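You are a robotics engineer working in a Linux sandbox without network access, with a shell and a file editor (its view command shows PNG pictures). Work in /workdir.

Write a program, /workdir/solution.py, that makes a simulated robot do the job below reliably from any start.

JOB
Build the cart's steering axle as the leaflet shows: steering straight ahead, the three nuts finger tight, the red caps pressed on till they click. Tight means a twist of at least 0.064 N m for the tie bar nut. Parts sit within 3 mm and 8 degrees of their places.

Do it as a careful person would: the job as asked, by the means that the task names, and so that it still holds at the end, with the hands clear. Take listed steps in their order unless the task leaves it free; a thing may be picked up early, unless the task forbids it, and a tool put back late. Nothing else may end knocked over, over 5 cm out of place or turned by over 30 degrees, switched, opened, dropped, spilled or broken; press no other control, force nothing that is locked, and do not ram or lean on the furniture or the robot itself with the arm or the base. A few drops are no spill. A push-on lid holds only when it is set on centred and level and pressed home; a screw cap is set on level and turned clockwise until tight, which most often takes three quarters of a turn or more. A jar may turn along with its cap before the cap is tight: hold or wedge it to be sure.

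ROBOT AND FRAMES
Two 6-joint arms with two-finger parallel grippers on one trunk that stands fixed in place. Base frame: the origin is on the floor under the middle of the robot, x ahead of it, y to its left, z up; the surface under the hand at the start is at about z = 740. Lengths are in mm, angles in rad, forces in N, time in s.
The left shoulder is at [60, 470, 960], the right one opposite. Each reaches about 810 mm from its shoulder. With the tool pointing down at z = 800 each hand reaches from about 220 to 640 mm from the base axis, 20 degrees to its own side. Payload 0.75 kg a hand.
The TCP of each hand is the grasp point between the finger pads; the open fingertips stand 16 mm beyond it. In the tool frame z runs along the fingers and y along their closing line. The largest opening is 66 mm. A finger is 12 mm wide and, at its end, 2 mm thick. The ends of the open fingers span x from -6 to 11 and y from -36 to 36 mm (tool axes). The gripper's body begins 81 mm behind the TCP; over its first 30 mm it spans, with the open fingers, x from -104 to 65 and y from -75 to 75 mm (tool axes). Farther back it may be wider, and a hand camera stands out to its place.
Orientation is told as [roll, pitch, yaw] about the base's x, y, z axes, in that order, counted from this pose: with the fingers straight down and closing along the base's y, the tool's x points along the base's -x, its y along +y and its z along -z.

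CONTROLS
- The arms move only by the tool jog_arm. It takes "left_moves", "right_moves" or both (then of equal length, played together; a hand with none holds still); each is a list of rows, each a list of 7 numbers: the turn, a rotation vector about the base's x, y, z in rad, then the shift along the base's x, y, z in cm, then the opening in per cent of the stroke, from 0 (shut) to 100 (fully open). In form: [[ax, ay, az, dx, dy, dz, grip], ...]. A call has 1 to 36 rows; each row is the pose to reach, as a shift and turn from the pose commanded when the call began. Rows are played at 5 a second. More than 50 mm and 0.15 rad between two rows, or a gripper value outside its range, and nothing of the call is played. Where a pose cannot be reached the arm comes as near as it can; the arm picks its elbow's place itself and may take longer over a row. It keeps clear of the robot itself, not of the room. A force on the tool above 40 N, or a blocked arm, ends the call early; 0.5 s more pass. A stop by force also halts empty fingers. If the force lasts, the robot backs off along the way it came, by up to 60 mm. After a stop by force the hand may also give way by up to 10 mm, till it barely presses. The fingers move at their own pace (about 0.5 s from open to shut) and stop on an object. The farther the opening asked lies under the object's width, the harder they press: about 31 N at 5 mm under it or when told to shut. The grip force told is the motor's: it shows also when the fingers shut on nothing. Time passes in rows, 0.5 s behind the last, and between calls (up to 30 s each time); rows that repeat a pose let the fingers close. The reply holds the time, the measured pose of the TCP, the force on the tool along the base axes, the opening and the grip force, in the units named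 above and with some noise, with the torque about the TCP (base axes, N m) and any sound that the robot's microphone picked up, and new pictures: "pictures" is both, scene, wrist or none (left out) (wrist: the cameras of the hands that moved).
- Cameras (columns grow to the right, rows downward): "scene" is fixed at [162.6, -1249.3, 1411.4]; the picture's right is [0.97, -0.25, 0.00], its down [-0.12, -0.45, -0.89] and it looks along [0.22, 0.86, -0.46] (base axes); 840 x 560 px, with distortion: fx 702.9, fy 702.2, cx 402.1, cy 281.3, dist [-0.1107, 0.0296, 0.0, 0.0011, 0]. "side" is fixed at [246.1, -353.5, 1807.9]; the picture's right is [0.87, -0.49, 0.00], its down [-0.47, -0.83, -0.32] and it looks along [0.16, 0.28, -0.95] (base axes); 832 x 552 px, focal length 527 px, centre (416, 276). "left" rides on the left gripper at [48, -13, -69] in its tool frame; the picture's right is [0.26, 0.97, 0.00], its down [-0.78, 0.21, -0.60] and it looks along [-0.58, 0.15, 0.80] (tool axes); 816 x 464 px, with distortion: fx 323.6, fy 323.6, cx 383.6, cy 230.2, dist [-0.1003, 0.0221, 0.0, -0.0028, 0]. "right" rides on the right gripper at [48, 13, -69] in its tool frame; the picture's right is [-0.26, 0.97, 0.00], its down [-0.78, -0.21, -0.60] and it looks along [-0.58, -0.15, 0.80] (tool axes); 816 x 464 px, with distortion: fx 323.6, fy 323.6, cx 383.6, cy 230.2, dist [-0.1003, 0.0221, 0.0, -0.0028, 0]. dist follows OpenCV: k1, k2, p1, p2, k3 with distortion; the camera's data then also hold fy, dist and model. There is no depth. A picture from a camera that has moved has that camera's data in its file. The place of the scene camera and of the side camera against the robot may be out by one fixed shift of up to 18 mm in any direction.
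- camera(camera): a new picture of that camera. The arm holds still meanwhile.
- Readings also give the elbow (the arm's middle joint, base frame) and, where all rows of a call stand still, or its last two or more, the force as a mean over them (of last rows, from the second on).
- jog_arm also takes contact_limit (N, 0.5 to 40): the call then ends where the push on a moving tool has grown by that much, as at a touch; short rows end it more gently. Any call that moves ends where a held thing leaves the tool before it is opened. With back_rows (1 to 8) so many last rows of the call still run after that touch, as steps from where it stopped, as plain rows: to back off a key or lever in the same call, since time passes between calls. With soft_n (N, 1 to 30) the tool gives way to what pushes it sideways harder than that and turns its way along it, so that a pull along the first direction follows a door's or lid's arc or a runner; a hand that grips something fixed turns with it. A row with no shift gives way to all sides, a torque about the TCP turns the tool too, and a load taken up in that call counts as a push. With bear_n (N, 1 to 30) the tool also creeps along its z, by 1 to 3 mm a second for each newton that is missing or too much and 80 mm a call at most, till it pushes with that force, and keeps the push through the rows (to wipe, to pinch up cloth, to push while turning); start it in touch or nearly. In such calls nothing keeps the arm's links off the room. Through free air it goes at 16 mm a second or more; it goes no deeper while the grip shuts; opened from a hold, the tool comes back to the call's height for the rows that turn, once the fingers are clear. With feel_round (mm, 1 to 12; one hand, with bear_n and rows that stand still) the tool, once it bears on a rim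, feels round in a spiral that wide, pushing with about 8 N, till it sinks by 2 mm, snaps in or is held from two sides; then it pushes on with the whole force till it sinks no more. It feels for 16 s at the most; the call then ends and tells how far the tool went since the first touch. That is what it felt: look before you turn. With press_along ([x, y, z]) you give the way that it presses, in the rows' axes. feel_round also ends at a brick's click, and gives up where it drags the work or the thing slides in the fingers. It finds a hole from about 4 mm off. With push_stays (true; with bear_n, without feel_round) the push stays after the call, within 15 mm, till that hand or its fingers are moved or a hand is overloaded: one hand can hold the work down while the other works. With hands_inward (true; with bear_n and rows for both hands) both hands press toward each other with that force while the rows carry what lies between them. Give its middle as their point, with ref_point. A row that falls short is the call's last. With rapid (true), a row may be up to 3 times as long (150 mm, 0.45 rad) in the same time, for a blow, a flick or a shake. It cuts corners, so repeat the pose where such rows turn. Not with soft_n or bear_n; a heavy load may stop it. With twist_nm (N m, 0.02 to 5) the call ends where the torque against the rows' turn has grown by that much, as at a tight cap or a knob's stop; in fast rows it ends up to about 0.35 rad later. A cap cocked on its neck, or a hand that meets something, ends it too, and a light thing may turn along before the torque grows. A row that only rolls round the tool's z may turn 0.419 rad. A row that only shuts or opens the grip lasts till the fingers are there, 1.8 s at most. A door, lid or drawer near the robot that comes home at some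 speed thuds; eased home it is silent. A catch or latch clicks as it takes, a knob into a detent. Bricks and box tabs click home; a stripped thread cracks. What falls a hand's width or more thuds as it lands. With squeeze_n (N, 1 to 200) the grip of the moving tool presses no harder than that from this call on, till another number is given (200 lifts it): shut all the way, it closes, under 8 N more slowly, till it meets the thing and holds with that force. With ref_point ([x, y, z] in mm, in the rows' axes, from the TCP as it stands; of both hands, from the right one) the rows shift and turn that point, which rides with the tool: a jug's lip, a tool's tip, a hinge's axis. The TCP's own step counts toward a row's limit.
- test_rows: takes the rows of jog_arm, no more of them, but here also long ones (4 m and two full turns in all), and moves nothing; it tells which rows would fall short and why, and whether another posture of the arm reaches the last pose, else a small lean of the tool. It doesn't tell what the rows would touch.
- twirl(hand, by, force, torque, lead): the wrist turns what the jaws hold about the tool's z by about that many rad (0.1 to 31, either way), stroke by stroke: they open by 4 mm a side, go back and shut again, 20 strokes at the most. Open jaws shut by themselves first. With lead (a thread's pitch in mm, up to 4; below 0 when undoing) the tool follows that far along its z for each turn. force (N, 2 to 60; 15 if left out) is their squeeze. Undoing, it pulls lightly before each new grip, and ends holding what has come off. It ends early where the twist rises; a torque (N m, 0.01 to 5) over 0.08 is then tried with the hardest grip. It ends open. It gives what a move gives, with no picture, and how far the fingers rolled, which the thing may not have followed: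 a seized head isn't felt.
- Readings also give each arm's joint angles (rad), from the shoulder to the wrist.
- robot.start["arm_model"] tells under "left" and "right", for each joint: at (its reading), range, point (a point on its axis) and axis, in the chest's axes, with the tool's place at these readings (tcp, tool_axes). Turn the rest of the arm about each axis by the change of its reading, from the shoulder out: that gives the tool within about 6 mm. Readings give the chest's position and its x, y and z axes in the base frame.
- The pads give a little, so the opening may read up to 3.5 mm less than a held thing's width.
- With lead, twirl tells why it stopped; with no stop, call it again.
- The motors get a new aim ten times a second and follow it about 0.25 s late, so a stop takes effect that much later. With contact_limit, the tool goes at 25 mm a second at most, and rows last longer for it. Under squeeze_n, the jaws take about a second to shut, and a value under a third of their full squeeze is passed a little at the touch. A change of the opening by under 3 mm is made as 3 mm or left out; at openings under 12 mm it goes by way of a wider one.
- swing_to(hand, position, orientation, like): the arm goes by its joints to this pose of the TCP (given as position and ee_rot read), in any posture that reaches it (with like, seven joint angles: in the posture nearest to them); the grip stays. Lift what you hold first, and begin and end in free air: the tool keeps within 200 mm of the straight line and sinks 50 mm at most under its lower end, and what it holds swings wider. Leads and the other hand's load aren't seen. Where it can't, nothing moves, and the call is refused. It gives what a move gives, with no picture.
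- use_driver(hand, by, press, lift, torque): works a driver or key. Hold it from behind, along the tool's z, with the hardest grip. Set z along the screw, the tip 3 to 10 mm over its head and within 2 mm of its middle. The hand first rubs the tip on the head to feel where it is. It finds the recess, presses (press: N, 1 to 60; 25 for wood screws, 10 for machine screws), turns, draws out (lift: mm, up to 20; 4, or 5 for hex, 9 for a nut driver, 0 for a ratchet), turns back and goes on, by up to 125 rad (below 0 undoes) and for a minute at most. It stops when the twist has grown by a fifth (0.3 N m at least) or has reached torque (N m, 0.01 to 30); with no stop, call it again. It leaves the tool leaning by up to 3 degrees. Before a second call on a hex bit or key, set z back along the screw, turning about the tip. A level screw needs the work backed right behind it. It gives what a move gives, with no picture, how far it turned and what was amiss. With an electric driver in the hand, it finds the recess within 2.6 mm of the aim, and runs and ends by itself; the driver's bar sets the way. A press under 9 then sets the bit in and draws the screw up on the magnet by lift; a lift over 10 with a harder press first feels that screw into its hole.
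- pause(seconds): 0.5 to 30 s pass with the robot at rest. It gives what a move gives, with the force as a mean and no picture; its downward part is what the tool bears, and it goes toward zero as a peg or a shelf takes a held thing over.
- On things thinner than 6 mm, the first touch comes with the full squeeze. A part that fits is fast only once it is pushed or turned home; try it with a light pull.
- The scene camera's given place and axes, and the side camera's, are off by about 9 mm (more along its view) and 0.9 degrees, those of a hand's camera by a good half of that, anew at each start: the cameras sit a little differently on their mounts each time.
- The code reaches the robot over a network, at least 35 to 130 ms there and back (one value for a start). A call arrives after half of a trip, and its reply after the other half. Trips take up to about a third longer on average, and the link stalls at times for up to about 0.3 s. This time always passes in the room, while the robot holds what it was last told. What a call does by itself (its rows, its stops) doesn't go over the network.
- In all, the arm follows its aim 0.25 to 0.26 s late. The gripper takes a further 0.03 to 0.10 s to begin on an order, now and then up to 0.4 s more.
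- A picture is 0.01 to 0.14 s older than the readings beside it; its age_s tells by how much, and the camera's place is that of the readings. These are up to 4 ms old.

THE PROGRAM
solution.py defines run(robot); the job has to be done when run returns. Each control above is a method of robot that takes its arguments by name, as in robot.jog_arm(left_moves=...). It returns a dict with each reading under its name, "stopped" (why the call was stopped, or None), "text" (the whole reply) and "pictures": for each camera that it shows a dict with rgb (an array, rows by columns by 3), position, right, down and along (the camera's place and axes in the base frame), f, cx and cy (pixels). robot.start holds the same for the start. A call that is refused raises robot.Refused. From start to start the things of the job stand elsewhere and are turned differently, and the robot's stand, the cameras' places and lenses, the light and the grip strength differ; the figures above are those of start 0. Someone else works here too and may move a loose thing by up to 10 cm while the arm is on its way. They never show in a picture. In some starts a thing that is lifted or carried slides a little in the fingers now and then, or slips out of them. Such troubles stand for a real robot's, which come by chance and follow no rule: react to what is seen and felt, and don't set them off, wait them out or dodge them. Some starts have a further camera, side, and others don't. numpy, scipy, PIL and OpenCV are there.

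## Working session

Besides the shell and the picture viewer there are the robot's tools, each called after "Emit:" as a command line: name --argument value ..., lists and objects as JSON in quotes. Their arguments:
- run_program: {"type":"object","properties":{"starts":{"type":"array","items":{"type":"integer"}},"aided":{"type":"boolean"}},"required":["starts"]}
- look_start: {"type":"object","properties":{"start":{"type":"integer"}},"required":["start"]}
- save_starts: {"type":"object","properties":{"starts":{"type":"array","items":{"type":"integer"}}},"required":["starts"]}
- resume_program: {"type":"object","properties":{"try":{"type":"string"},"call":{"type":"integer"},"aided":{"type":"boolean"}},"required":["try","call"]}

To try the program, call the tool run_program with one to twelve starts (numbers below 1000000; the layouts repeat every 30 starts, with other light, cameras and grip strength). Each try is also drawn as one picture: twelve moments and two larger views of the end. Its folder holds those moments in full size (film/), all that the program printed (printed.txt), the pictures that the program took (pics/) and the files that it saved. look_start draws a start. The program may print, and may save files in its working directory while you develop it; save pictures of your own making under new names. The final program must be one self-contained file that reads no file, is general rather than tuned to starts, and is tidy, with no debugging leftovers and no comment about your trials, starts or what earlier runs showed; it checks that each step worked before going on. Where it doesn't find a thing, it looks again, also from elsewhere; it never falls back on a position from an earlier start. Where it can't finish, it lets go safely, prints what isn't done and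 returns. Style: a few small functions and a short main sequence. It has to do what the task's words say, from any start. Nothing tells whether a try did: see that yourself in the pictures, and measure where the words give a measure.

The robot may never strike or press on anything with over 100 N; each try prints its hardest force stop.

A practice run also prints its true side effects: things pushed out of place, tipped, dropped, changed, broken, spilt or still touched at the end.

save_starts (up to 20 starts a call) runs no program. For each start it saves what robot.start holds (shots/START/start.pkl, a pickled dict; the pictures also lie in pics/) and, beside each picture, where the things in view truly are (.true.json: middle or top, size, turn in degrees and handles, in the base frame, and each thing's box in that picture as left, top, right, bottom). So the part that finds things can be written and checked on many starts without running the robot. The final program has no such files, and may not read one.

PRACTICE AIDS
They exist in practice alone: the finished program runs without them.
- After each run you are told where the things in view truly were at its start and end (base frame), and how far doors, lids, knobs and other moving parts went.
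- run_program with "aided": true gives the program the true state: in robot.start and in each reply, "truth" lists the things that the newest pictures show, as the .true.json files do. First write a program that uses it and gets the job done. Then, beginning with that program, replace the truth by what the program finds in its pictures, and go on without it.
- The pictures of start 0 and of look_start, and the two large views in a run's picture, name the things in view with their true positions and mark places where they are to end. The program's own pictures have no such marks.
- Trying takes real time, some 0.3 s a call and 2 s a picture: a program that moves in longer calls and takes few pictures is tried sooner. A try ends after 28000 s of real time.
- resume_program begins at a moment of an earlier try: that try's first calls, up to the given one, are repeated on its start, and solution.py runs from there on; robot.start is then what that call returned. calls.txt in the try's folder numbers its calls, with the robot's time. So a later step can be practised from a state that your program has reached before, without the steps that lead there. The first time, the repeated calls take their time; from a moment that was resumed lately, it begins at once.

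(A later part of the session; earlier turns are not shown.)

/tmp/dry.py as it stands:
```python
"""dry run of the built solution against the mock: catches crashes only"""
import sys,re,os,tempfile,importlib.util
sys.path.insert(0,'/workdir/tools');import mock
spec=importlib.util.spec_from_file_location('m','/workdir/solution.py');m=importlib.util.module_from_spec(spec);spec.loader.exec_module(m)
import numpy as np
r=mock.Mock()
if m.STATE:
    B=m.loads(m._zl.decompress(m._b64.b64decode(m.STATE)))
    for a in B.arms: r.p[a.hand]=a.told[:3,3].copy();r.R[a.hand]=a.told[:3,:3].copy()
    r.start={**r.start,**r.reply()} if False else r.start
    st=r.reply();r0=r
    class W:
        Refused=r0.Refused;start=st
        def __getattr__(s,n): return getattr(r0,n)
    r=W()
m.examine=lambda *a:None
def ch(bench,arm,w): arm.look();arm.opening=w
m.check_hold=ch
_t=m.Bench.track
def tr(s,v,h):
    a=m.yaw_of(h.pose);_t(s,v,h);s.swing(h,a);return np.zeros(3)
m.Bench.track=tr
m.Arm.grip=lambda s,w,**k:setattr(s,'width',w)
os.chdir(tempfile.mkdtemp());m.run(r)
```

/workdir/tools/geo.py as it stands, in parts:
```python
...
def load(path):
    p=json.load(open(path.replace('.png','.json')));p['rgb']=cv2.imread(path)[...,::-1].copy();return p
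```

```bash
cd /workdir; cat src/g_moving.py src/h_planning.py
```

```text
# ---------------------------------------------------------------- moving about and looking

RAISE = np.array([0, -1.0, 0, 0, 1.0, 0])
PARKING = pose((250, 0, -10), DOWN)


class Trouble(Exception):
    """A step did not go as it should, and may be tried again."""


class Stuck(Exception):
    """The job cannot be finished."""


def travel(bench, arm, goal, picture=False):
    """Takes the tool to a pose, over everything that stands between, once the other arm is out of the way."""
    for other in bench.arms:
        if other is not arm and not other.parked:
            park(bench, other)
    hop(bench, arm, goal, picture)


def hop(bench, arm, goal, picture=False):
    relief, points = bench.relief(arm.load), arm.hand_points()
    way = np.linspace(arm.q, arm.joints(goal), 30)
    for lift in np.arange(0, 0.5, 0.02):
        if relief.clearance(carry(arm.tool(way + lift * RAISE), points), 9).min() > 16:
            break
    if not arm.follow([way[0] + lift * RAISE, way[-1] + lift * RAISE, way[-1]] if lift else [way[-1]], picture=picture):
        raise Trouble(f'the {arm.hand} arm was stopped on its way')


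def park(bench, arm):
    hop(bench, arm, shifted(PARKING, arm.shoulder))
    arm.parked = True


def look_at(bench, arm, place, distance, earlier=(), floor=45):
    """A picture of a place, with the hand turned otherwise than at the earlier tool poses."""
    bearing = np.arctan2(*(place - arm.shoulder)[1::-1])
    angles = np.mgrid[bearing:bearing + 1, -0.6:0.31:0.15, -1.6:1.61:0.2].reshape(3, -1).T
    rotations = np.tile(Rotation.from_euler('ZYZ', angles).as_matrix() @ DOWN, (4, 1, 1))
    sights, further = rotations @ unit(np.array([-0.25, 0.1 * arm.side, 0.96])), np.repeat([1, 1.15, 1.35, 1.7], len(angles))
    tools = pose(place - sights * (distance * further)[:, None] - rotations @ arm.mount[:3, 3], rotations)
    cost = 4 * further - 2 * -sights[:, 2] + 0.1 * norm(arm.joints(tools) - arm.q, axis=1)
    for tool in earlier:
        apart = Rotation.from_matrix(rotations @ tool[:3, :3].T).magnitude()
        cost += np.exp(-apart / 0.5) + np.exp(-angle_between(sights, place - carry(tool, arm.mount[:3, 3])) / 0.3)
    clear = bench.relief(arm.load).clearance(carry(tools, arm.hand_points()), 18) > floor
    cost[~(clear & arm.reaches(tools))] = np.inf
    if np.isinf(cost.min()):
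        raise Trouble(f'the {arm.hand} hand cannot look at {place.round()}')
    travel(bench, arm, tools[cost.argmin()], picture=True)
    return arm.look()


def find_jig(bench, arm):
    """Places the arm roughly against the jig. Gives a view of the beam and what was known of the arm's errors before."""
    views, found = [], []
    for x, y in ((0, 0), (0, 40), (-60, 0), (60, 0), (0, -80), (0, 100)):
        views.append(look_at(bench, arm, np.array([x, y * arm.side, 0.0]), 320, [view.tool for view in views], 70))
        found.append((*find_beam(views[-1]), views[-1]))
        score, beam_pose, view = max(found, key=lambda entry: entry[0])
        if score > 0.6 or (score > 0.45 and len(views) > 2):
            prior = arm.errors - np.r_[beam_pose[:3, 3], np.zeros(15)]
            arm.errors[:3] = carry(inverse(beam_pose), arm.shoulder)
            arm.errors[3] -= yaw_of(beam_pose)
            return view, prior
    raise Stuck(f'the {arm.hand} camera does not find the beam')


def calibrate(bench, arm):
    """Learns the arm's errors from views of the jig, which then go on over this arm's half of the table."""
    view, prior = find_jig(bench, arm)
    views = [view]
    fit_errors(arm, views, prior, (20, 12, 7, 4))
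    for x, y, distance in SURVEY:
        place = np.array([x, y * arm.side, 0.0])
        views.append(look_at(bench, arm, place, distance, [view.tool for view in views if view.aims_near(place)]))
        fit_errors(arm, views, prior, (20, 12, 7, 4) if len(views) < 5 else (10, 5))
    if np.median(fit_errors(arm, views, prior, (3, 2.5))) < 0.4:
        raise Stuck(f"the {arm.hand} camera's pictures do not fit the jig")
    bench.views += views


SURVEY = [(0, 60, 280), (0, 100, 240), (40, 40, 260), (0, 130, 180), (0, 85, 180), (130, 150, 260), (-90, 160, 240), (-90, 180, 240),
          (140, 260, 260), (150, 400, 280), (120, 420, 280), (-60, 400, 260), (-60, 380, 260)]

# ---------------------------------------------------------------- planning grasps

PAD = np.array([3.4, 0, 13.0])
LEANS = np.arange(-24, 24) * np.pi / 24
YAWS = turn(Z * np.arange(8)[:, None] * np.pi / 4)
HOVER, ROOM, PLAY = 40.0, 12.0, 7.0
SPOTS = [np.array([x, y, 0.0]) for x in (-100, -72, 75, 105) for y in range(-360, 361, 40)]


class Seat:
    """Where a part belongs on another, how far over that place it has to start, and how far over it it is let go."""

    def __init__(self, host, place, rise, drop=0):
        self.host, self.place, self.rise, self.drop = host, place, rise, drop

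    @property
    def pose(self):
        return pose(carry(self.host.pose, self.place))


class Plan:
    """One carry: the hand, its poses at the grasp and at the release, the part's width and its pose at the release."""

    def __init__(self, cost, arm, tool, release, width, goal, final):
        self.cost, self.arm, self.tool, self.release = cost, arm, tool, release
        self.width, self.goal, self.final = width, goal, final


@functools.cache
def grasps(kind):
    """Tool poses in the part's frame for each grip and lean, with their widths and costs.

    A grip at no height is taken with the fingertips' lowest corners on the ground.
    """
    points, closings, widths, costs = (np.array(column, float) for column in zip(*kind.grips))
    ahead = unit(np.cross(closings, -Z))
    rotations = np.stack([ahead, closings, np.cross(ahead, closings)], -1)[:, None] @ turn(Y * LEANS[:, None])
    low = 3 * (LEANS / 0.25).clip(-1, 1)
    corners = np.c_[PAD[0] - low, 0 * low, FINGERTIPS[0, 2] + (5 - abs(low)) * np.tan(abs(LEANS).clip(0, 1))]
    pads = np.where(points[:, None, 2:] > 0, PAD, corners)
    return pose(points[:, None] - (rotations @ pads[..., None])[..., 0], rotations), widths, costs[:, None] + np.minimum(2 * LEANS ** 2, 1)


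def access(arm, kind, T, relief, rise, room):
    """For each grasp on a part at this pose, its cost and the tool's pose, at the best of the part's turns."""
    own, widths, _ = grasps(kind)
    spins = pose(rotation=turn(Z * np.arange(kind.turns)[:, None] * 2 * np.pi / kind.turns))
    tools = (T @ spins)[:, None, None] @ own
    costs = np.full(tools.shape[:3], np.inf)
    for grip, width in enumerate(widths):
        able = (tools[:, grip, :, 2, 2] < -0.55) & (abs(tools[:, grip, :, 2, 1]) < 0.45)
        if able.any():
            able[able] = arm.reaches(tools[:, grip][able]) & arm.reaches(shifted(tools[:, grip][able], Z * rise))
        if able.any():
            costs[:, grip][able] = hand_cost(arm, tools[:, grip][able], width + room, relief)
    best = costs.argmin(0)
    return costs.min(0), np.take_along_axis(tools, best[None, ..., None, None], 0)[0]


def hand_cost(arm, tools, width, relief):
    """How awkward these poses are for an open hand: leaning, stretched out, twisted, close to things or with a flat view."""
    points, q = carry(tools, hand_points(width)), arm.joints(tools)
    body = points[:, :len(BODY_SKIN)]
    cost = 6 * (1 + tools[:, 2, 2]) + 6 * tools[:, 2, 1] ** 2 + 0.1 * q[:, 5] ** 2 + 0.3 * q[:, 3] ** 2 + 2 * (0.7 - q[:, 2]).clip(0)
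    cost += 0.5 * (unit(PAD - arm.mount[:3, 3]) @ tools[:, 2, :3].T).clip(None, -0.2) ** -2 - 0.5
    cost += 1.0 * (relief.clearance(points, 4.5) < -1) + 1.0 * (relief.clearance(body, 9) < 10)
    return np.where((relief.clearance(points, 1.5) > -1) & (relief.clearance(body, 4.5) > 2), cost, np.inf)


def pair(arm, part, pick, put, slips=(0,), final=False):
    """The best plan with one grasp for both ends, or with leans that differ by a few steps for a tilted release."""
    _, widths, costs = grasps(part.kind)
    totals = np.array([pick[0] + costs + np.roll(put[0], -slip, 1) + 0.4 * slip ** 2 for slip in slips])
    slip, grip, lean = np.unravel_index(totals.argmin(), totals.shape)
    tool, release = pick[1][grip, lean], put[1][grip, (lean + slips[slip]) % len(LEANS)]
    return Plan(totals.min(), arm, tool, release, widths[grip], release @ inverse(tool) @ part.pose, final)


def free_places(bench, part, seat, rotations):
    """The part's poses at free places on the board, those on its way to the seat first."""
    kind, relief = part.kind, bench.relief(part)
    spots = sorted(SPOTS, key=lambda spot: norm(spot - seat.pose[:3, 3]) + 0.6 * norm(spot - part.middle))
    poses = rested(kind, np.concatenate([posed(kind, spot, rotations) for spot in spots]), relief)
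    points = carry(poses, kind.skin)
    return poses[(abs(relief.under(points, 18)) < 0.5).all(1) & (abs(relief.under(points)) < 0.5).all(1)]


def plan_carry(bench, part, seat, arms=None):
    """The best way to take a part to its seat, or else to a place on the board from which that is easier."""
    kind, around, relief = part.kind, bench.relief(), bench.relief(part)
    picks = {arm: access(arm, kind, part.pose, around, HOVER, ROOM) for arm in arms or bench.arms}
    puts = {arm: access(arm, kind, shifted(seat.pose, Z * seat.drop), relief, seat.rise + 10, PLAY) for arm in bench.arms}
    for costs, _ in puts.values():
        costs += 300 * LEANS ** 2 * (kind is NUT)
    best = min((pair(arm, part, picks[arm], puts[arm], final=True) for arm in picks), key=lambda plan: plan.cost)
    if best.cost < 3.5 or kind is TIE_BAR:
        return best
    slips, good = range(-3, 4) if kind.turns > 1 else (0,), 0
    rotations = YAWS @ turn(Y * np.pi / 2) if part.tilt > 2.1 else YAWS[:1] if kind.turns > 6 else YAWS
    for stage in free_places(bench, part, seat, rotations)[:160]:
        there = {arm: access(arm, kind, stage, relief, HOVER, ROOM) for arm in bench.arms}
        over = {arm: access(arm, kind, shifted(stage, Z * seat.drop), relief, HOVER, ROOM) if seat.drop else there[arm] for arm in picks}
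        plan = min((pair(arm, part, picks[arm], over[arm], slips) for arm in picks), key=lambda plan: plan.cost)
        onward = min(pair(arm, part, there[arm], puts[arm]).cost for arm in bench.arms)
        plan.cost += 2 + (onward if stage[2, 2] > 0.5 else min(onward, 20))
        best, good = min(best, plan, key=lambda plan: plan.cost), good + np.isfinite(plan.cost)
        if good > 12:
            break
    return best
```

```bash
cd /workdir; cat src/i_actions.py
```

```text
# ---------------------------------------------------------------- picking up and putting down

def examine(bench, part, views):
    """Takes a part's pose from fresh views, or strikes it off the bench if they do not show it."""
    T, score, _ = locate(part.kind, part.middle, 6 + part.kind.radius / 6, views, bench.scene(part), bench.relief(part))
    say('examine', part.kind.name, round(score, 2), carry(T, part.kind.middle), 'moved', carry(T, part.kind.middle) - part.middle, 'tilt', round(np.degrees(angle_between(T[:3, 2], Z))))  # dev
    event('examine', part.kind, T, views, bench.parts, bench.parts.index(part))  # dev
    if score < 0.35:
        bench.strike_off(part)
        raise Trouble(f'the {part.kind.name} is not where it was seen')
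    part.pose = T


def feasible(plan, part):
    if np.isinf(plan.cost):
        raise Trouble(f'no hand can take the {part.kind.name}')
    return plan


def approach(bench, part, seat):
    """Looks at a part from two sides, ending over it. Gives the plan to carry it."""
    plan = feasible(plan_carry(bench, part, seat), part)
    arm, hover = plan.arm, shifted(plan.tool, Z * HOVER)
    views = [look_at(bench, arm, part.middle, 125 + 0.6 * part.kind.radius, [hover] * 2, 12)]
    arm.width = min(STROKE, plan.width + 30)
    travel(bench, arm, hover, picture=True)
    examine(bench, part, views + [arm.look()])
    plan = feasible(plan_carry(bench, part, seat, [arm]), part)
    say('plan', arm.hand, round(plan.cost, 1), plan.final, plan.goal[:3, 3], 'tilt', round(np.degrees(angle_between(plan.tool[:3, 2], -Z))))  # dev
    return plan


def take_hold(bench, part, plan):
    """Comes down on a part and shuts the fingers, which centre it between them."""
    arm, hover = plan.arm, shifted(plan.tool, Z * HOVER)
    arm.width = plan.width + ROOM
    if norm(gap(arm.tool(), hover) * (1, 1, 1, 60, 60, 60)) > 15:
        travel(bench, arm, hover)
    arm.slide(shifted(plan.tool, Z * 18))
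    arm.slide(shifted(plan.tool, Z * 8))
    arm.slide(plan.tool, touch=True)
    say('at grasp', gap(plan.tool, arm.tool()) * [1, 1, 1, 57, 57, 57])  # dev
    arm.trim(plan.tool, tolerance=1.8, tries=2)
    if bench.relief(part).clearance(carry(plan.tool, hand_points(arm.width))) < 0.5:
        arm.slide(shifted(plan.tool, -3 * Z), touch=True)
    arm.grip(0)
    say('gripped', gap(plan.tool, arm.tool()) * [1, 1, 1, 57, 57, 57], arm.opening, 'of', plan.width)  # dev
    arm.load, arm.held = part, inverse(arm.tool()) @ part.pose
    arm.held[1, 3] = (inverse(plan.tool) @ part.pose)[1, 3]


def pick_up(bench, part, plan):
    take_hold(bench, part, plan)
    if not plan.arm.holds(plan.width):
        let_go(plan.arm, max(plan.width, plan.arm.opening), HOVER)
        raise Trouble(f'the fingers have missed the {part.kind.name}')
    plan.arm.slide(shifted(plan.tool, Z * HOVER), picture=True)
    check_hold(bench, plan.arm, plan.width)


def check_hold(bench, arm, width):
    """Makes sure that the part is in the hand, and measures how it lies there."""
    view, kind = arm.look(), arm.load.kind
    if not arm.holds(width):
        raise Trouble(f'the {kind.name} is not between the fingers')
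    spread = [2, 0.3, 0.8, 0.01, 0.03, 0.02] if kind.turns > 1 else [2, 0.3, 1.5, 0.02, 0.06, 0.06]
    T, share = refine(kind, arm.carried, [view], bench.scene(), spread, (14, 8, 4, 2.5), arm.tool() @ pose(PAD))
    event('held', kind, T, [view], bench.parts, bench.parts.index(arm.load))  # dev
    held = inverse(arm.tool()) @ T
    say('in hand', round(share, 2), arm.opening, carry(held @ inverse(arm.held), PAD) - PAD, np.degrees(turn_of(held @ inverse(arm.held))))  # dev
    arm.held, arm.load.pose = held, T


def let_go(arm, width, rise):
    """Takes the load off the arm's springs, opens the fingers and lifts the hand for a picture."""
    arm.slack = np.zeros(6)
    arm.follow([arm.q], touch=True)
    arm.load.pose, arm.load = arm.carried, None
    arm.grip(width + PLAY)
    arm.slide(shifted(arm.tool(), Z * rise), picture=True)


def lower(arm, goal, **options):
    """Moves the held part straight to a pose. Gives how far from it the part stays."""
    arm.slide(goal @ inverse(arm.held), **options)
    return arm.carried[:3, 3] - goal[:3, 3]


def set_down(bench, arm, goal, width):
    part, goal = arm.load, rested(arm.load.kind, goal, bench.relief())
    travel(bench, arm, shifted(goal, Z * 25) @ inverse(arm.held))
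    lower(arm, shifted(goal, Z * 6))
    lower(arm, shifted(goal, -Z), touch=True)
    say('set down', gap(goal, arm.carried) * [1, 1, 1, 57, 57, 57])  # dev
    let_go(arm, width, HOVER)
    examine(bench, part, [arm.look()])


def seek(bench, kind):
    """Looks for a missing part, first round where the last one went missing and then over the whole table."""
    near = min(bench.arms, key=lambda arm: norm(bench.lost - arm.shoulder))
    sweep = [(arm, np.array([x, y * arm.side, 0.0]), 0.8 * distance) for arm in sorted(bench.arms, key=lambda arm: arm is not near)
             for x, y, distance in SURVEY[::-1]]
    views = []
    for arm, place, distance in [(near, bench.lost, distance) for distance in (220, 220, 260, 150)] + sweep:
        views.append(look_at(bench, arm, place, distance, [view.tool for view in views if view.aims_near(place)], 25))
        if len(views) % 2 == 0:
            bench.take_stock(views[-6:], [kind])
        if bench.loose(kind):
            return
    raise Stuck(f'no {kind.name} is to be found')


def recover(bench, seat):
    """After trouble: lays down what a hand still holds, and strikes off what it has lost."""
    for arm in bench.arms:
        part = arm.load
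        if part is not None:
            part.pose = arm.carried
            arm.slide(shifted(arm.tool(), Z * max(10, PIN_TOP + 15 - part.pose[2, 3])))
            if arm.opening > 8:
                lay_aside(bench, arm, seat)
            else:
                arm.load = None
                bench.strike_off(part)


def lay_aside(bench, arm, seat):
    part = arm.load
    poses = pose([BAR_REST]) if part.kind is TIE_BAR else free_places(bench, part, seat, YAWS @ part.pose[:3, :3])
    tools = shifted(poses, Z * 8) @ inverse(arm.held)
    costs = hand_cost(arm, tools, arm.opening + PLAY, bench.relief()).clip(0, 100)
    costs += 1000 * ~(arm.reaches(shifted(tools, -8 * Z)) & arm.reaches(shifted(tools, Z * HOVER)))
    set_down(bench, arm, poses[costs.argmin()], arm.opening)


# ---------------------------------------------------------------- fitting parts

def likeliest(tried):
    """The offset from the sighted place at which a pin most likely is, given those at which it was not."""
    offsets = np.mgrid[-4:4.1:0.25, -4:4.1:0.25, 0:1].reshape(3, -1).T
    odds = np.exp(-(norm(offsets, axis=1) / 2.6) ** 2)
    for offset in tried:
        odds *= 1 - 0.7 * np.exp(-(norm((offsets - offset)[:, :2], axis=1) / 1.8) ** 2)
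    return offsets[odds.argmax()]


def line_up(bench, plan, seat, aside):
    """Looks at the held part and its host, and holds it just over its pin. Gives its pose in the seat as the camera sees that."""
    arm = plan.arm
    lower(arm, pose(seat.pose[:3, 3] + aside + Z * (seat.rise + 8), plan.goal[:3, :3]), picture=True)
    check_hold(bench, arm, plan.width)
    shift = bench.track(arm.look(), seat.host)
    goal = pose(seat.pose[:3, 3] + shift, plan.goal[:3, :3])
    lower(arm, shifted(goal, aside + Z * (seat.rise + 3.5)))
    arm.trim(shifted(goal, aside + Z * (seat.rise + 3)), arm.held, 0.8)
    say('lined up', aside[:2], gap(goal, arm.carried) * [1, 1, 1, 57, 57, 57])  # dev
    return goal


def thread(bench, plan, seat):
    """Starts the held part on its pin, trying round about while it sits on top. Gives its pose in the seat."""
    arm, tried = plan.arm, []
    travel(bench, arm, shifted(plan.goal, Z * (seat.rise + 20)) @ inverse(arm.held))
    for _ in range(12):
        aside = likeliest(tried)
        goal = line_up(bench, plan, seat, aside)
        off = aside + lower(arm, shifted(goal, aside + Z * (seat.rise - 8)), touch=True)
        say('threading', gap(goal, arm.carried) * [1, 1, 1, 57, 57, 57], 'rise', seat.rise, arm.reply[arm.hand + '_force'])  # dev
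        if off[2] < 3.8 and norm(off[:2] - aside[:2]) < 4:
            return goal
        tried.append(off)
        arm.slide(shifted(arm.tool(), Z * 14))
    raise Trouble(f'the {arm.load.kind.name} does not go on its pin')


def slide_down(arm, goal):
    """Takes a part that is started on its pin down to its seat, pushing harder and rocking it where it binds."""
    stalls = 0
    while stalls < 6:
        start = arm.carried[2, 3] - goal[2, 3]
        if start < 2.5:
            return
        over, rock = max(start - 16, -2.5 - 2 * min(stalls, 3)), turn(Z * 1.9 * stalls) @ X * 0.025 * (stalls > 1)
        left = over + lower(arm, pose(goal[:3, 3] + Z * over, turn(rock) @ goal[:3, :3]), touch=True)[2]
        say('down', stalls, gap(goal, arm.carried) * [1, 1, 1, 57, 57, 57], arm.reply[arm.hand + '_force'])  # dev
        stalls += left > start - 4
    raise Trouble(f'the {arm.load.kind.name} sticks on its pin')


def check_seat(bench, part, seat, view):
    """Makes sure that a part that was let go lies in its seat."""
    part.pose, part.seat = pose(seat.pose[:3, 3], righting(part.pose[:3, 2]) @ part.pose[:3, :3]), seat
    shift, scene = bench.track(view, part if part.kind in LINKS else seat.host), bench.scene(part)
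    T, share = refine(part.kind, shifted(part.pose, shift), [view], scene, [0.5, 0.5, 4, 0.01, 0.01, 0.01], (12, 6, 3, 2), seat.pose)
    overlap, area = agreement(part.kind, T[None], [Patch(view, part.middle, part.kind.radius + 15, scene)])[:, 0]
    say('seat', part.kind.name, round(overlap / max(area, 1), 2), round(share, 2), T[:3, 3] - shift - seat.pose[:3, 3])  # dev
    event('seat', part.kind, T, [view], bench.parts, bench.parts.index(part))  # dev


def slide_on(bench, plan, seat):
    """Slides the held part down its pin or stud."""
    arm, part = plan.arm, plan.arm.load
    slide_down(arm, shifted(thread(bench, plan, seat), Z * seat.drop))
    let_go(arm, plan.width, max(seat.rise + 10, HOVER))
    check_seat(bench, part, seat, arm.look())


def press_on(bench, plan, seat):
    """Sets a cap on its pin and presses it with the shut fingertips, ever harder, till it clicks."""
    arm, cap = plan.arm, plan.arm.load
    arm.clicked = False
    slide_on(bench, plan, seat)
    press_home(bench, arm, cap)


def press_home(bench, arm, cap):
    tips = carry(pose(rotation=arm.tool()[:3, :3]), FINGERTIPS)
    touching = pose(carry(cap.pose, Z * CAP.height) - np.average(tips, 0, np.exp(-2 * tips[:, 2])), arm.tool()[:3, :3])
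    for forces in ((14, 22), (22, 29), (29, 30), (30, 30)):
        if arm.clicked:
            return
        arm.width = 0
        arm.slide(shifted(touching, Z * 12))
        arm.slide(shifted(touching, Z * 5))
        arm.trim(shifted(touching, Z * 4), tolerance=1.5)
        for force in forces:
            if not arm.clicked:
                arm.bear(force)
                say('bear', force, gap(touching, arm.tool()) * [1, 1, 1, 57, 57, 57], arm.reply[arm.hand + '_force'], arm.clicked)  # dev
        arm.rise(50)
        say('lifted', gap(touching, arm.tool()) * [1, 1, 1, 57, 57, 57], arm.lead * 1000)  # dev
    if not arm.clicked:
        raise Stuck('a red cap does not click')


def plan_haul(bench, part, goal):
    handle, relief = Part(part.kind.handle, part.pose), bench.relief()
    return min((pair(arm, handle, *[access(arm, handle.kind, T, relief, HOVER, ROOM) for T in (part.pose, goal)])
                for arm in bench.arms), key=lambda plan: plan.cost)


def haul(bench, part, path, tolerance):
    """Takes a part by its handle and moves it along a path without lifting it. Gives a view of it."""
    plan = feasible(plan_haul(bench, part, path[-1]), part)
    arm, own = plan.arm, inverse(part.pose) @ plan.tool
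    take_hold(bench, part, plan)
    arm.load = None
    arm.follow(arm.joints(path @ own))
    arm.trim(path[-1] @ own, tolerance=tolerance)
    say('hauled', arm.hand, gap(path[-1] @ own, arm.tool()) * [1, 1, 1, 57, 57, 57], arm.opening, arm.reply[arm.hand + '_force'])  # dev
    arm.grip(plan.width + ROOM)
    arm.slide(shifted(arm.tool(), Z * HOVER), picture=True)
    return arm.look()


def steer(bench, link, angle, tolerance):
    """Swings a link till it stands at an angle."""
    for _ in range(5):
        if abs(yaw_of(link.pose) - angle) < tolerance:
            return
        swings = np.linspace(yaw_of(link.pose), angle, int(abs(yaw_of(link.pose) - angle) / 0.08) + 2)[1:]
        view = haul(bench, link, pose(link.pose[:3, 3], turn(Z * swings[:, None])), 0.4)
        bench.swing(link, angle)
        bench.track(view, link)
    raise Stuck(f'the {link.kind.name} cannot be steered')


def draw_near(bench, bar, seat):
    """Draws the tie bar along its rests, if that makes for a much better grip."""
    def cost(T):
        lying, bar.pose = bar.pose, T
        carrying, bar.pose = plan_carry(bench, bar, seat).cost, lying
        return carrying + (0 if T is lying else 2 + plan_haul(bench, bar, T).cost / 4)
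    goal = min([bar.pose] + [pose(np.add(BAR_REST, (-10, 40 * arm.side, 0))) for arm in bench.arms], key=cost)
    if goal is not bar.pose:
        arm = plan_haul(bench, bar, goal).arm
        examine(bench, bar, [look_at(bench, arm, carry(bar.pose, Y * 70 * arm.side), 230)])
        haul(bench, bar, goal[None], 12)
        bar.pose = goal


def fit(bench, kind, seat, method=slide_on):
    """Fetches a part of this kind, by way of the board if need be, and fits it."""
    mark(bench, kind.name)  # dev
    part = None
    for _ in range(14):
        try:
            recover(bench, seat)
            if not bench.loose(kind):
                seek(bench, kind)
            if part not in bench.loose(kind):
                part = min(bench.loose(kind), key=lambda part: plan_carry(bench, part, seat).cost)
            if kind is TIE_BAR:
                draw_near(bench, part, seat)
            plan = approach(bench, part, seat)
            pick_up(bench, part, plan)
            if plan.final:
                plan.goal = shifted(plan.goal, -Z * seat.drop)
                method(bench, plan, seat)
                return part
            set_down(bench, plan.arm, plan.release @ plan.arm.held, plan.width)
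        except Trouble as trouble:
            print(f'Trying again: {trouble}.')
    raise Stuck(f'the {kind.name} could not be fitted')
```

```bash
cd /workdir; ls tools; cat tools/build.py tools/hooks.py tools/sub.py tools/x_survey.py tools/x4.py tools/x5.py
```

```text
build.py
dry.py
ev.py
exp.sh
exp1.py
fingerfit.py
fitkin.py
geo.py
hooks.py
jigfit.py
kin.py
lib.py
mock.py
o2.py
ortho.py
redo.py
sfm.py
shape.py
sub.py
watchdog.txt
x1.py
x2.py
x3.py
x4.py
x5.py
x_survey.py
"""usage: build.py [limit_s] [extra.py] [state_file] | build.py final"""
import sys,glob,re,base64,zlib
src=''.join(open(f).read() for f in sorted(glob.glob('/workdir/src/*.py')))
a=sys.argv[1:]
if a[:1]==['final']:
    src='\n'.join(l for l in src.split('\n') if not l.rstrip().endswith('# dev'))
else:
    for f in a[1:]:
        if f.endswith('.py'): src+='\n'+open(f).read()
    st=[f for f in a if f.endswith('.pkl')]
    call=int(re.search(r'state_(\d+)',st[0]).group(1)) if st else 0
    src+=open('/workdir/tools/hooks.py').read().replace('CALL0',str(call))
    src+='STATE = %r\n'%(base64.b64encode(zlib.compress(open(st[0],'rb').read())) if st else None)
    src+=open('/workdir/tools/watchdog.txt').read().replace('LIMIT_S',a[0])
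    print('resume at',call)
compile(src,'solution.py','exec');open('/workdir/solution.py','w').write(src)

# ================= development hooks =================
import pickle as _pk, io as _io, base64 as _b64, zlib as _zl, time as _tm, traceback as _tb
np.set_printoptions(precision=2, suppress=True, linewidth=200)
LOG = dict(views=[], calls=[], events=[])
CALLS = [CALL0]
class Counted:
    def __init__(s, r): s._r = r; s.start = r.start; s.Refused = r.Refused
    def __getattr__(s, n):
        f = getattr(s._r, n)
        def g(**k):
            o = f(**k); CALLS[0] += 1
            LOG['calls'].append((CALLS[0], n, k, {a: b for a, b in o.items() if a not in ('pictures',)}))
            if o.get('stopped') or any('out of reach' in a for a in o): say('CALL', n, o.get('stopped'), [a for a in o if 'out of reach' in a])
            for a in o:
                if not a.startswith(('left_', 'right_', 'left j', 'right j', 'chest', 'time_s', 'stopped', 'text', 'pictures', 'stops so far', 'right joints allow', 'left joints allow')): say('KEY', a, o[a])
            return o
        return g
def say(*a): print(f'[{CALLS[0]}]', *a, flush=True)
_look0 = Arm.look
def _look(s):
    v = _look0(s); v.call, v.hand = CALLS[0], s.hand; LOG['views'].append(dumps(v)); return v
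Arm.look = _look
KINDS = {k.name: k for k in list(globals().values()) if isinstance(k, Kind)}
def _new(name): return object.__new__(globals()[name])
class _P(_pk.Pickler):
    def __init__(s, f, light): super().__init__(f); s.light = light
    def persistent_id(s, o):
        if o is _new: return ('new',)
        if isinstance(o, Kind): return ('kind', o.name)
        if isinstance(o, Counted): return ('robot',)
        if isinstance(o, View): return ('view', {k: v for k, v in o.__dict__.items() if k not in ('rgb', 'smooth', 'signals', 'fingers')})
    def reducer_override(s, o):
        for c, drop in ((Arm, ('robot', 'reply')), (Part, ()), (Seat, ()), (Bench, ('views',))):
            if isinstance(o, c): return _new, (c.__name__,), {k: v for k, v in o.__dict__.items() if k not in drop}
        return NotImplemented
Part.seat = None
Arm.lead = -SAG
Arm.clicked = False
def dumps(o):
    f = _io.BytesIO(); _P(f, True).dump(o); return f.getvalue()
def loads(b, robot=None, folder=None):
    class U(_pk.Unpickler):
        def persistent_load(s, p):
            if p[0] == 'kind': return KINDS[p[1]]
            if p[0] == 'robot': return robot
            if p[0] == 'new': return _new
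            o = object.__new__(dict(view=View, arm=Arm, part=Part, bench=Bench)[p[0]]); o.__dict__.update(p[1])
            if p[0] == 'arm':
                o.robot, o.load = robot, None
                if robot: o.read(robot.start)
            if p[0] == 'bench':
                o.views = []; o.beam = Part(BEAM, np.eye(4)); o.lost = np.zeros(3)
                for a, i in zip(o.arms, o.load): a.load = None if i is None else o.parts[i]
            if p[0] == 'view':
                o.signals = {}; o.fingers = [(FINGERS[side], o.tool @ pose(Y * side * o.opening / 2)) for side in FINGERS]
                o.__class__ = LazyView; o.folder = folder
            return o
    o = U(_io.BytesIO(b)).load()
    if isinstance(o, Bench):
        o.views = []
        for a in o.arms:
            a.robot = robot
            if robot: a.read(robot.start)
    return o
class LazyView(View):
    def __getattr__(s, n):
        if n not in ('rgb', 'smooth'): raise AttributeError(n)
        s.rgb = cv2.imread(picfile(s.folder, s.call, s.hand))[..., ::-1].copy(); s.smooth = cv2.GaussianBlur(s.rgb, (0, 0), 0.9)
        return s.__dict__[n]
def mark(bench, name):
    say('MARK', name); open(f'state_{CALLS[0]:04d}.pkl', 'wb').write(dumps(bench))
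def event(*a): LOG['events'].append(dumps((CALLS[0], *a)))
def resumed(robot): return loads(_zl.decompress(_b64.b64decode(STATE)), robot)
_inner_run = run
def run(robot):
    try: _inner_run(Counted(robot))
    except BaseException: _tb.print_exc()
    finally: open('log.pkl', 'wb').write(dumps(LOG))
def sub(f,a,b):
    f='/workdir/src/'+[x for x in __import__('os').listdir('/workdir/src') if x.startswith(f)][0] if len(f)==1 else f
    s=open(f).read();assert s.count(a)==1,(f,s.count(a),a);open(f,'w').write(s.replace(a,b))
def cut(f,a,b,new):
    f='/workdir/src/'+[x for x in __import__('os').listdir('/workdir/src') if x.startswith(f)][0] if len(f)==1 else f
    s=open(f).read();assert s.count(a)==1,(f,s.count(a),a);i=s.index(a);j=s.index(b,i+1) if b else len(s);open(f,'w').write(s[:i]+new+s[j:])
def run(robot):
    bench = Bench([Arm(robot, 'right'), Arm(robot, 'left')])
    for arm in bench.arms:
        calibrate(bench, arm); say(arm.hand, arm.errors * np.r_[1,1,1,[1e3]*6,[1]*6,[1e3]*3])
    park(bench, bench.arms[1])
    event('survey', bench.views)
    mark(bench, 'surveyed')
def tru(arm):
    return [(t['name'][-6:], t['centre'], t['yaw'], t['tilt']) for t in arm.reply.get('truth', []) if ('nut' in t['name'] or 'washer' in t['name']) and t['centre'][2] > 790]

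def nut_test(bench, plan, seat):
    arm, nut = plan.arm, plan.arm.load
    tip = pose((*-arm.errors[9:11], 17.8))
    def tell(t): say(t, carry(arm.tool() @ tip, -2 * Z) - goal[:3, 3], 'q5', round(arm.q[5], 2), arm.reply[arm.hand + '_force'], 'tz', arm.reply[arm.hand + '_torque'][2], arm.opening, arm.reply[arm.hand + '_gripper_force'], 't', arm.reply['time_s'])
    travel(bench, arm, shifted(plan.goal, Z * (seat.rise + 20)) @ inverse(arm.held))
    goal = line_up(bench, plan, seat, np.zeros(3))
    say('held', arm.held[:3, 3], tru(arm))
    lower(arm, shifted(goal, Z * (seat.rise - 6)), touch=True); tell('set')
    start = arm.q[5]
    arm.roll(2.62 - start, 1.0, twist_nm=0.15); tell('first')
    total = arm.q[5] - start
    low = arm.tool()
    arm.slide(shifted(low, Z * 9), touch=True); tell('pulled')
    arm.slide(low, touch=True); tell('back')
    arm.load = None
    stops = 0
    for i in range(13):
        height = max(7.6 - total * 1.25 / 2 / np.pi, 0)
        nut.pose = shifted(seat.pose, Z * height)
        arm.grip(22)
        arm.roll(-np.pi / 3 * int((arm.q[5] + 2.7) * 3 / np.pi if not stops else 2), pictures='wrist')
        view = arm.look()
        shift = bench.track(view, seat.host, 0.06)
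        goal = shifted(seat.pose, shift)
        event('seat', NUT, shifted(goal, Z * height), [view], bench.parts, bench.parts.index(nut))
        tell(f'open h={height:.1f} total={total:.1f} {tru(arm)}')
        if stops == 3: break
        want = pose(goal[:3, 3] + Z * max(height, 1.0), arm.tool()[:3, :3])
        if norm(gap(arm.tool() @ tip, want)[:3]) > 1.3:
            arm.slide(want @ inverse(tip)); arm.trim(want, tip, 1.0, 2); tell('moved')
        arm.grip(0); tell('shut')
        start = arm.q[5]
        if stops: whole = arm.roll(1.5, 0, 0.07, twist_nm=0.15)
        else: whole = arm.roll(np.pi * 5 / 3, 1.0, twist_nm=0.15)
        total += arm.q[5] - start; stops += not whole
        tell(f'rolled {arm.q[5] - start:.2f}')
    nut.pose, nut.seat = seat.pose, seat
    arm.slide(shifted(arm.tool(), Z * 40), picture=True); say(tru(arm))
    event('seat', NUT, goal, [arm.look()], bench.parts, bench.parts.index(nut))

def run(robot):
    bench = resumed(robot)
    links = [bench.of(k)[0] for k in LINKS]
    for link in (links[0], links[2], links[1]):
        fit(bench, NUT, Seat(link, (LEVER, 0, 20), STUD_TOP - 20), nut_test)
    mark(bench, 'end')
def run(robot):
    arm = Arm(robot, 'right')
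    def tell(t, q0=None):
        say(t, 'q-cmd', ((arm.q - arm.command) * 1e3).round(), 'dq', None if q0 is None else ((arm.q - q0) * 1e3).round(), 'pos', arm.told[:3, 3], 't', arm.reply['time_s'])
    def swing(command):
        T = shifted(forward(command), arm.mounted)
        arm.read(robot.swing_to(hand='right', position=T[:3, 3].tolist(), orientation=Rotation.from_matrix(T[:3, :3] @ DOWN).as_euler('xyz').tolist(), like=arm.reply['right_joint angles']))
        arm.command = command
    def rolls(*bys, **k):
        for by in bys:
            q0 = arm.q; arm.roll(by, **k); tell(f'roll {by}', q0)
    for place, lean in (((508, -190, 900), 0), ((508, -50, 900), 0.15)):
        bearing = np.arctan2(place[1] + 470, place[0] - 60)
        goal = backward(shifted(pose(place, turn(Z * bearing) @ turn(-Y * lean) @ DOWN), -arm.mounted))
        q0 = arm.q; swing(goal); tell('swing', q0); print(arm.reply['text'])
        rolls(2.6, -5.2, 5.2, -5.2, 5.2, -5.2, 2.6)
        pass
        q0 = arm.q; arm.play([arm.command] * 4, bear_n=5, press_along=[0, 0, -1]); tell('bear', q0)
        q0 = arm.q; swing(goal); tell('swing', q0)
        q0 = arm.q; swing(goal); tell('swing again', q0)
        rolls(2.6, -5.2, 2.6)
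        rolls(2.6, -5.2, 2.6, twist_nm=0.15)
```

```bash
cd /workdir; cat tools/lib.py tools/dry.py tools/ev.py tools/watchdog.txt; cat /tmp/s1.py; python3 - <<'E'
import json
for s in (0,4):
    import glob
    f=glob.glob(f'/workdir/shots/{s}/pics/*scene*.true.json')[0]
    d=json.load(open(f))
    for t in (d if isinstance(d,list) else d.get('things',d)):
        if any(k in t['name'] for k in('pin','nut')): print(s,t)
E
```

```text
import glob,pickle,sys,time,os
for _f in sorted(glob.glob('/workdir/src/*.py')): exec(compile(open(_f).read(),_f,'exec'))
np.set_printoptions(precision=2,suppress=True,linewidth=200)
def draw(v,Es,s=1,gamma=.6):
    im=cv2.resize((255*(v.rgb[...,::-1]/255.)**gamma).astype('uint8'),None,fx=s,fy=s,interpolation=cv2.INTER_CUBIC)
    for (own,n,pl,f),T in Es:
      for a,b,k in zip(v.pixels(carry(T,own)),v.distort(pl),f):
        a=tuple(((a+.5)*s-.5).round().astype(int))
        if k: cv2.line(im,a,tuple(((b+.5)*s-.5).round().astype(int)),(0,0,255))
        cv2.circle(im,a,0 if s<3 else 1,(0,255,0) if k else (255,0,255),-1)
    return im[::-1,::-1].copy()
def tile(ims,path='/workdir/v/a.png',width=1700):
    rows=[[]]
    for i in ims:
        if rows[-1] and sum(a.shape[1] for a in rows[-1])+i.shape[1]>width: rows.append([])
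        rows[-1].append(i)
    W=max(sum(i.shape[1] for i in r) for r in rows);out=[]
    for r in rows:
        H=max(i.shape[0] for i in r);a=np.hstack([np.pad(i,((0,H-len(i)),(0,0),(0,0))) for i in r]);out.append(np.pad(a,((0,2),(0,W-a.shape[1]),(0,0))))
    cv2.imwrite(path,np.vstack(out))
def dataset(run,hand,tags=('view',)):
    d=pickle.load(open(f'/workdir/runs/{run}/log.pkl','rb'))
    class R: start={**d['log'][0],'arm_model':d['model']}
    arm=Arm(R,hand);V=[]
    for e in d['log']:
        if e['hand']==hand and e['tag'] in tags and 'img' in e:
            arm.read({**e,'pictures':{hand:{**e['cam'],'rgb':cv2.imread(f'/workdir/runs/{run}/'+e['img'])[...,::-1]}}});V.append(arm.look())
    return arm,V
RUNS=['006_start0','007_start13','007_start22','007_start34','007_start47']
import json
def truth(n):
    th={}
    for f in sorted(glob.glob(f'/workdir/shots/{n%30}/pics/*.true.json')):
        for t in json.load(open(f))['things']: th[t['name'],tuple(t['centre'])]=t
    o=np.array([t['centre'] for t in th.values() if t['name']=='steering tie bar'][0])-[151,0,16]
    return [{**t,'p':np.array(t['centre'])-o} for t in th.values()]
def calibrated(run):
    E=pickle.load(open('/workdir/v/errs.pkl','rb'));out=[]
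    for hand in('left','right'):
        arm,V=dataset(run,hand);arm.errors=E[run,hand]
        for v in V: arm.place_view(v)
        out+=V
    return out
def sees(v,p,m=15): return bool(v.inside(v.pixels(p),m)) and np.isinf(cast(v.eye,unit(p+np.array([[0,0,0],[12,0,0],[-12,0,0],[0,12,0],[0,-12,0]])-v.eye),v.fingers)[0]).all()
def crop(v,p,r=20,n=120):
    u=v.pixels(p);k=r*323/carry(inverse(v.camera),p)[2]/n*2
    M=np.array([[-k,0,u[0]+k*n/2],[0,-k,u[1]+k*n/2]])
    return cv2.warpAffine((v.rgb*v.balance()).clip(0,255).astype('uint8')[...,::-1],M,(n,n),flags=cv2.INTER_CUBIC|cv2.WARP_INVERSE_MAP)
def sweep(V,P,n=12,q=50):
    mid=P.reshape(-1,3).mean(0);st=[]
    for v in sorted(V,key=lambda v:norm(v.eye-mid)):
        u=v.pixels(P);ok=v.inside(u)&(norm(v.flat(P),axis=-1)<1.8)
        if ok.mean()<.15: continue
        s=P[::4,::4];free=np.isinf(cast(v.eye,unit(s.reshape(-1,3)-v.eye),v.fingers)[0]).reshape(s.shape[:2])
        ok&=cv2.resize(cv2.erode(free.astype('uint8'),np.ones((3,3))),P.shape[1::-1],interpolation=0)>0
        if ok.mean()<.15: continue
        st.append(np.where(ok[...,None],v.sample(v.rgb,u)*v.balance(),np.nan).astype('f4'))
        if len(st)>=n: break
    st=np.sort(np.array(st),0);k=(np.isfinite(st).sum(0,keepdims=True)-1).clip(0)*q//100
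    return np.nan_to_num(np.take_along_axis(st,k,0)[0]).clip(0,255).astype('uint8')[...,::-1].copy()
def top(V,x0,x1,y0,y1,z,s,T=np.eye(4),tick=20,gamma=1,**k):
    A,B=np.meshgrid(np.arange(x1,x0,-1/s),np.arange(y1,y0,-1/s),indexing='ij')
    im=(255*(sweep(V,carry(T,np.stack([A,B,0*A+z],-1)),**k)/255.)**gamma).astype('uint8')
    for x in range(-(-x0//tick)*tick,x1,tick): cv2.line(im,(0,int((x1-x)*s)),(8,int((x1-x)*s)),(0,255,0));cv2.putText(im,str(x),(9,int((x1-x)*s)+4),0,.35,(255,0,0))
    for y in range(-(-y0//tick)*tick,y1,tick): cv2.line(im,(int((y1-y)*s),0),(int((y1-y)*s),8),(0,255,0));cv2.putText(im,str(y),(int((y1-y)*s)-10,18),0,.35,(255,0,0))
    return im
def overlay(v,kind,T,scene,r=None,n=240,reach=2.5):
    p=carry(T,kind.middle);u=v.pixels(p);k=(r or kind.radius*1.4)*323/carry(inverse(v.camera),p)[2]/n*2
    M=np.array([[-k,0,u[0]+k*n/2],[0,-k,u[1]+k*n/2]])
    im=cv2.warpAffine((255*((v.rgb*v.balance()).clip(0,255)/255)**.7).astype('uint8')[...,::-1],M,(n,n),flags=cv2.INTER_CUBIC|cv2.WARP_INVERSE_MAP)
    own,nn,pl,f=v.edges(kind.solids,T,scene+[(kind.solids,T)],reach);to=lambda a:tuple(((M[:,2]-a)/k).round().astype(int))
    for a,b,g in zip(v.pixels(carry(T,own)),v.distort(pl),f):
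        if g: cv2.line(im,to(a),to(b),(0,0,255))
        cv2.circle(im,to(a),0,(0,255,0) if g else (255,0,255),-1)
    return im
def run(robot): pass
exec(open('/workdir/tools/hooks.py').read().replace('CALL0','0'))
def folder(r): return glob.glob(f'/workdir/runs/{r}*')[0]
def getlog(r):
    f=folder(r);L=loads(open(f+'/log.pkl','rb').read(),None,f);L['events']=[loads(e,None,f) for e in L['events']];return L
def getstate(r,n=None):
    f=folder(r);return loads(open(f+f'/state_{n:04d}.pkl' if n else sorted(glob.glob(f+'/state_*'))[0],'rb').read(),None,f)
def surveyed(r): return [e[2] for e in getlog(r)['events'] if e[1]=='survey'][0]
_PF={}
def picfile(f,call,hand):
    if f not in _PF:
        L=loads(open(f+'/log.pkl','rb').read(),None,f);cs=[c[0] for c in L['calls'] if c[1]=='camera' or 'pictures' in c[2]]
        fs=[p for p in sorted(glob.glob(f+'/pics/*.png'),key=lambda p:int(os.path.basename(p).split('_')[0])) if 'left' in p or 'right' in p]
        _PF[f]=dict(zip(cs[::-1],fs[::-1]))
    return _PF[f].get(call,f+f'/pics/000_{hand}.png')
def joints_log(r,hand,a,b):
    L=getlog(r);arm=[x for x in getstate(r).arms if x.hand==hand][0];out=[]
    for n,name,k,o in L['calls']:
        arm.read(o);out.append((n,k,arm.q.copy(),arm.tool(),o))
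    return arm,[x for x in out if a<=x[0]<=b]
def commands_log(r,hand):
    arm,J=joints_log(r,hand,0,1e9);cmd=forward([a for a in getstate(r).arms if a.hand==hand][0].command);out=[]
    for n,k,q,T,o in J:
        if hand+'_moves' in k:
            C=backward(np.array([pose(cmd[:3,3]+np.array(r[3:6])*10,turn(r[:3])@cmd[:3,:3]) for r in k[hand+'_moves']]));cmd=forward(C[-1])
            if o['stopped']: cmd=forward(q)
            out.append((n,C,q,T,o))
    return arm,out
"""Dry run of the built solution against a mock with joint play and sag (no contact, no real pictures): catches crashes only."""
import sys,re,os,tempfile,importlib.util
sys.path.insert(0,'/workdir/tools');import mock
spec=importlib.util.spec_from_file_location('m','/workdir/solution.py');m=importlib.util.module_from_spec(spec);spec.loader.exec_module(m)
import numpy as np
B=m.loads(m._zl.decompress(m._b64.b64decode(m.STATE)));A={a.hand:a for a in B.arms}
class M(mock.Mock):
    def __init__(s):
        super().__init__();s.s0=s.start;s.c={h:a.command.copy() for h,a in A.items()};s.q={h:a.q.copy() for h,a in A.items()};s.sync()
    def sync(s):
        for h,a in A.items(): T=m.forward(s.q[h]);s.p[h]=T[:3,3]+a.mounted;s.R[h]=T[:3,:3]
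    def jog_arm(s,left_moves=None,right_moves=None,pictures=None,**k):
        hs=[]
        for h,rows in(('left',left_moves),('right',right_moves)):
            if rows is None: continue
            a=np.array([[0]*7]+rows,float);assert 1<=len(rows)<=36;assert np.linalg.norm(np.diff(a[:,3:6],axis=0),axis=1).max()<=5.0001
            T=m.forward(s.c[h])
            for r in a[1:]:
                s.c[h]=m.backward(m.pose(T[:3,3]+r[3:6]*10,m.turn(r[:3])@T[:3,:3]));s.q[h]=np.clip(s.q[h],s.c[h]+m.SAG-m.FRICTION,s.c[h]+m.SAG+m.FRICTION)
            s.g[h]=a[-1,6]*.66;hs.append(h)
        s.sync();return {**s.reply(hs if pictures else ()),**({'heard':'snap'} if 'bear_n' in k else {})}
    def twirl(s,**k): return s.reply(())
r0=M()
class W:
    Refused=r0.Refused;start=r0.reply()
    def __getattr__(s,n): return getattr(r0,n)
m.examine=lambda *a:None
def ch(bench,arm,w): arm.look();arm.opening=w
m.check_hold=ch;m.Arm.holds=lambda s,w:True
_t=m.Bench.track
def tr(s,v,h,*x):
    a=m.yaw_of(h.pose);_t(s,v,h);s.swing(h,a);return np.zeros(3)
m.Bench.track=tr
_c=m.check_seat
def cs(b,p,s,v):
    try: _c(b,p,s,v)
    except m.Trouble:
        p.seat=s
        if p not in b.parts: b.parts.append(p)
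m.check_seat=cs
os.chdir(tempfile.mkdtemp());m.run(W())
"""ev.py RUN TAG[,TAG] [first last] [-k kind] [-e]: overlays of logged events"""
exec(open('/workdir/tools/lib.py').read())
a=sys.argv[1:];ev='-e' in a;kd=a[a.index('-k')+1] if '-k' in a else '';n=int(a[a.index('-n')+1]) if '-n' in a else 200
lo,hi=(int(a[2]),int(a[3])) if len(a)>3 and a[2].isdigit() else (0,1e9)
ims=[]
for r in a[0].split(','):
  for e in getlog(r)['events']:
    if e[1] in a[1].split(',') and lo<=e[0]<=hi and kd in e[2].name:
        _,tag,kind,T,views,parts,i=e;scene=[(JIG,np.eye(4))]+[(p.kind.solids,p.pose) for j,p in enumerate(parts) if j!=i]
        for v in views:
            im=overlay(v,kind,T,scene,r=kind.radius*(1.8 if kind.turns>1 else 1.1),n=n if kind.turns>1 else 2*n);cv2.putText(im,f'{r[-2:]} {e[0]} {tag}',(2,12),0,.4,(255,255,255));ims.append(im)
            if ev:
                P=Patch(v,carry(T,kind.middle),kind.radius*1.8,scene);x=P.channels.transpose(1,2,0).clip(0,255).astype('uint8')[...,::-1]
                y=np.repeat(((P.evidence(kind.colour)+1)*127).astype('uint8')[...,None],3,2);ims.append(cv2.resize(np.vstack([x,y]),(len(im)//2,len(im))))
tile(ims)

import threading as _th, os as _os, sys as _sys, time as _time, ctypes as _ct
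_plain_run = run
def run(robot, limit=LIMIT_S):
    main = _th.get_ident(); done = _th.Event()
    def dog():
        if not done.wait(limit):
            print('WATCHDOG', flush=True)
            _ct.pythonapi.PyThreadState_SetAsyncExc(_ct.c_ulong(main), _ct.py_object(KeyboardInterrupt))
            if not done.wait(90): _os._exit(3)
    _th.Thread(target=dog, daemon=True).start()
    t = _time.time()
    try: _plain_run(robot)
    finally:
        done.set(); print('real s', round(_time.time() - t), 'cpu s', round(_time.process_time()))
exec(open('/workdir/tools/lib.py').read())
ims=[];_loc=locate
def locate(kind,g,*a):
    T,s,m=_loc(kind,g,*a)
    if 0<s<.3: print('   no',kind.name,g.round(),round(s,2))
    SC[T.tobytes()]=s;return T,s,m
SC={}
for run in sys.argv[2:]:
    V=surveyed('008_start'+run);B=Bench([]);B.views=V;t=time.time();B.find_leaflet();B.take_stock(V,B.missing());tr=truth(int(run));print(run,round(time.time()-t),[k.name for k in B.missing()])
    for p in B.parts:
        n=min(tr,key=lambda t:norm(t['p']-p.middle))
        if not(norm(p.middle-n['p']-(2,0,0))<2.5 and abs(np.degrees(p.tilt)-n['tilt'])<5 and SC[p.pose.tobytes()]>.55): print(' ',p.kind.name,(p.pose[:3,3] if p.kind is LEAFLET else p.middle).round(1),round(np.degrees(p.tilt)),round(SC.get(p.pose.tobytes(),0),2),'|',*((n['name'][-8:],(p.middle-n['p']).round(),n['tilt']) if norm(n['p']-p.middle)<20 else ()),round(np.degrees(yaw_of(p.pose))))
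        if p.kind is not LEAFLET:
            for v in best_views(V,p.middle,B.scene(p),1): ims.append(overlay(v,p.kind,p.pose,B.scene(p),n=130 if p.kind.turns>1 else 260))
    open(f'/workdir/v/bench{run}.pkl','wb').write(dumps(B.parts))
tile(sorted(ims,key=len),'/workdir/v/'+sys.argv[1]+'.png')
0 {'name': 'drawbar pin', 'centre': [286.0, -177.0, 762.0], 'size': [20.0, 20.0, 44.0], 'yaw': -132.0, 'tilt': 0, 'foot_top_z': [740.0, 784.0], 'box': [315, 302, 326, 326]}
0 {'name': 'tie bar nut', 'centre': [410.0, -542.0, 744.0], 'size': [15.0, 13.0, 8.0], 'yaw': 70.0, 'tilt': 0, 'foot_top_z': [740.0, 748.0], 'box': [448, 441, 458, 451]}
0 {'name': 'kingpin cap', 'centre': [527.0, 36.0, 759.0], 'size': [22.0, 22.0, 14.0], 'yaw': -104.0, 'tilt': 0, 'foot_top_z': [752.0, 766.0], 'box': [415, 248, 425, 257]}
4 {'name': 'drawbar pin', 'centre': [283.0, -248.0, 762.0], 'size': [20.0, 20.0, 44.0], 'yaw': -74.0, 'tilt': 0, 'foot_top_z': [740.0, 784.0], 'box': [296, 324, 311, 357]}
4 {'name': 'tie bar nut', 'centre': [275.0, -325.0, 744.0], 'size': [15.0, 13.0, 8.0], 'yaw': -31.0, 'tilt': 180, 'foot_top_z': [740.0, 748.0], 'box': [283, 378, 295, 389]}
4 {'name': 'kingpin cap', 'centre': [263.0, 87.0, 747.0], 'size': [22.0, 22.0, 14.0], 'yaw': -26.0, 'tilt': 180, 'foot_top_z': [740.0, 754.0], 'box': [316, 254, 329, 265]}
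```

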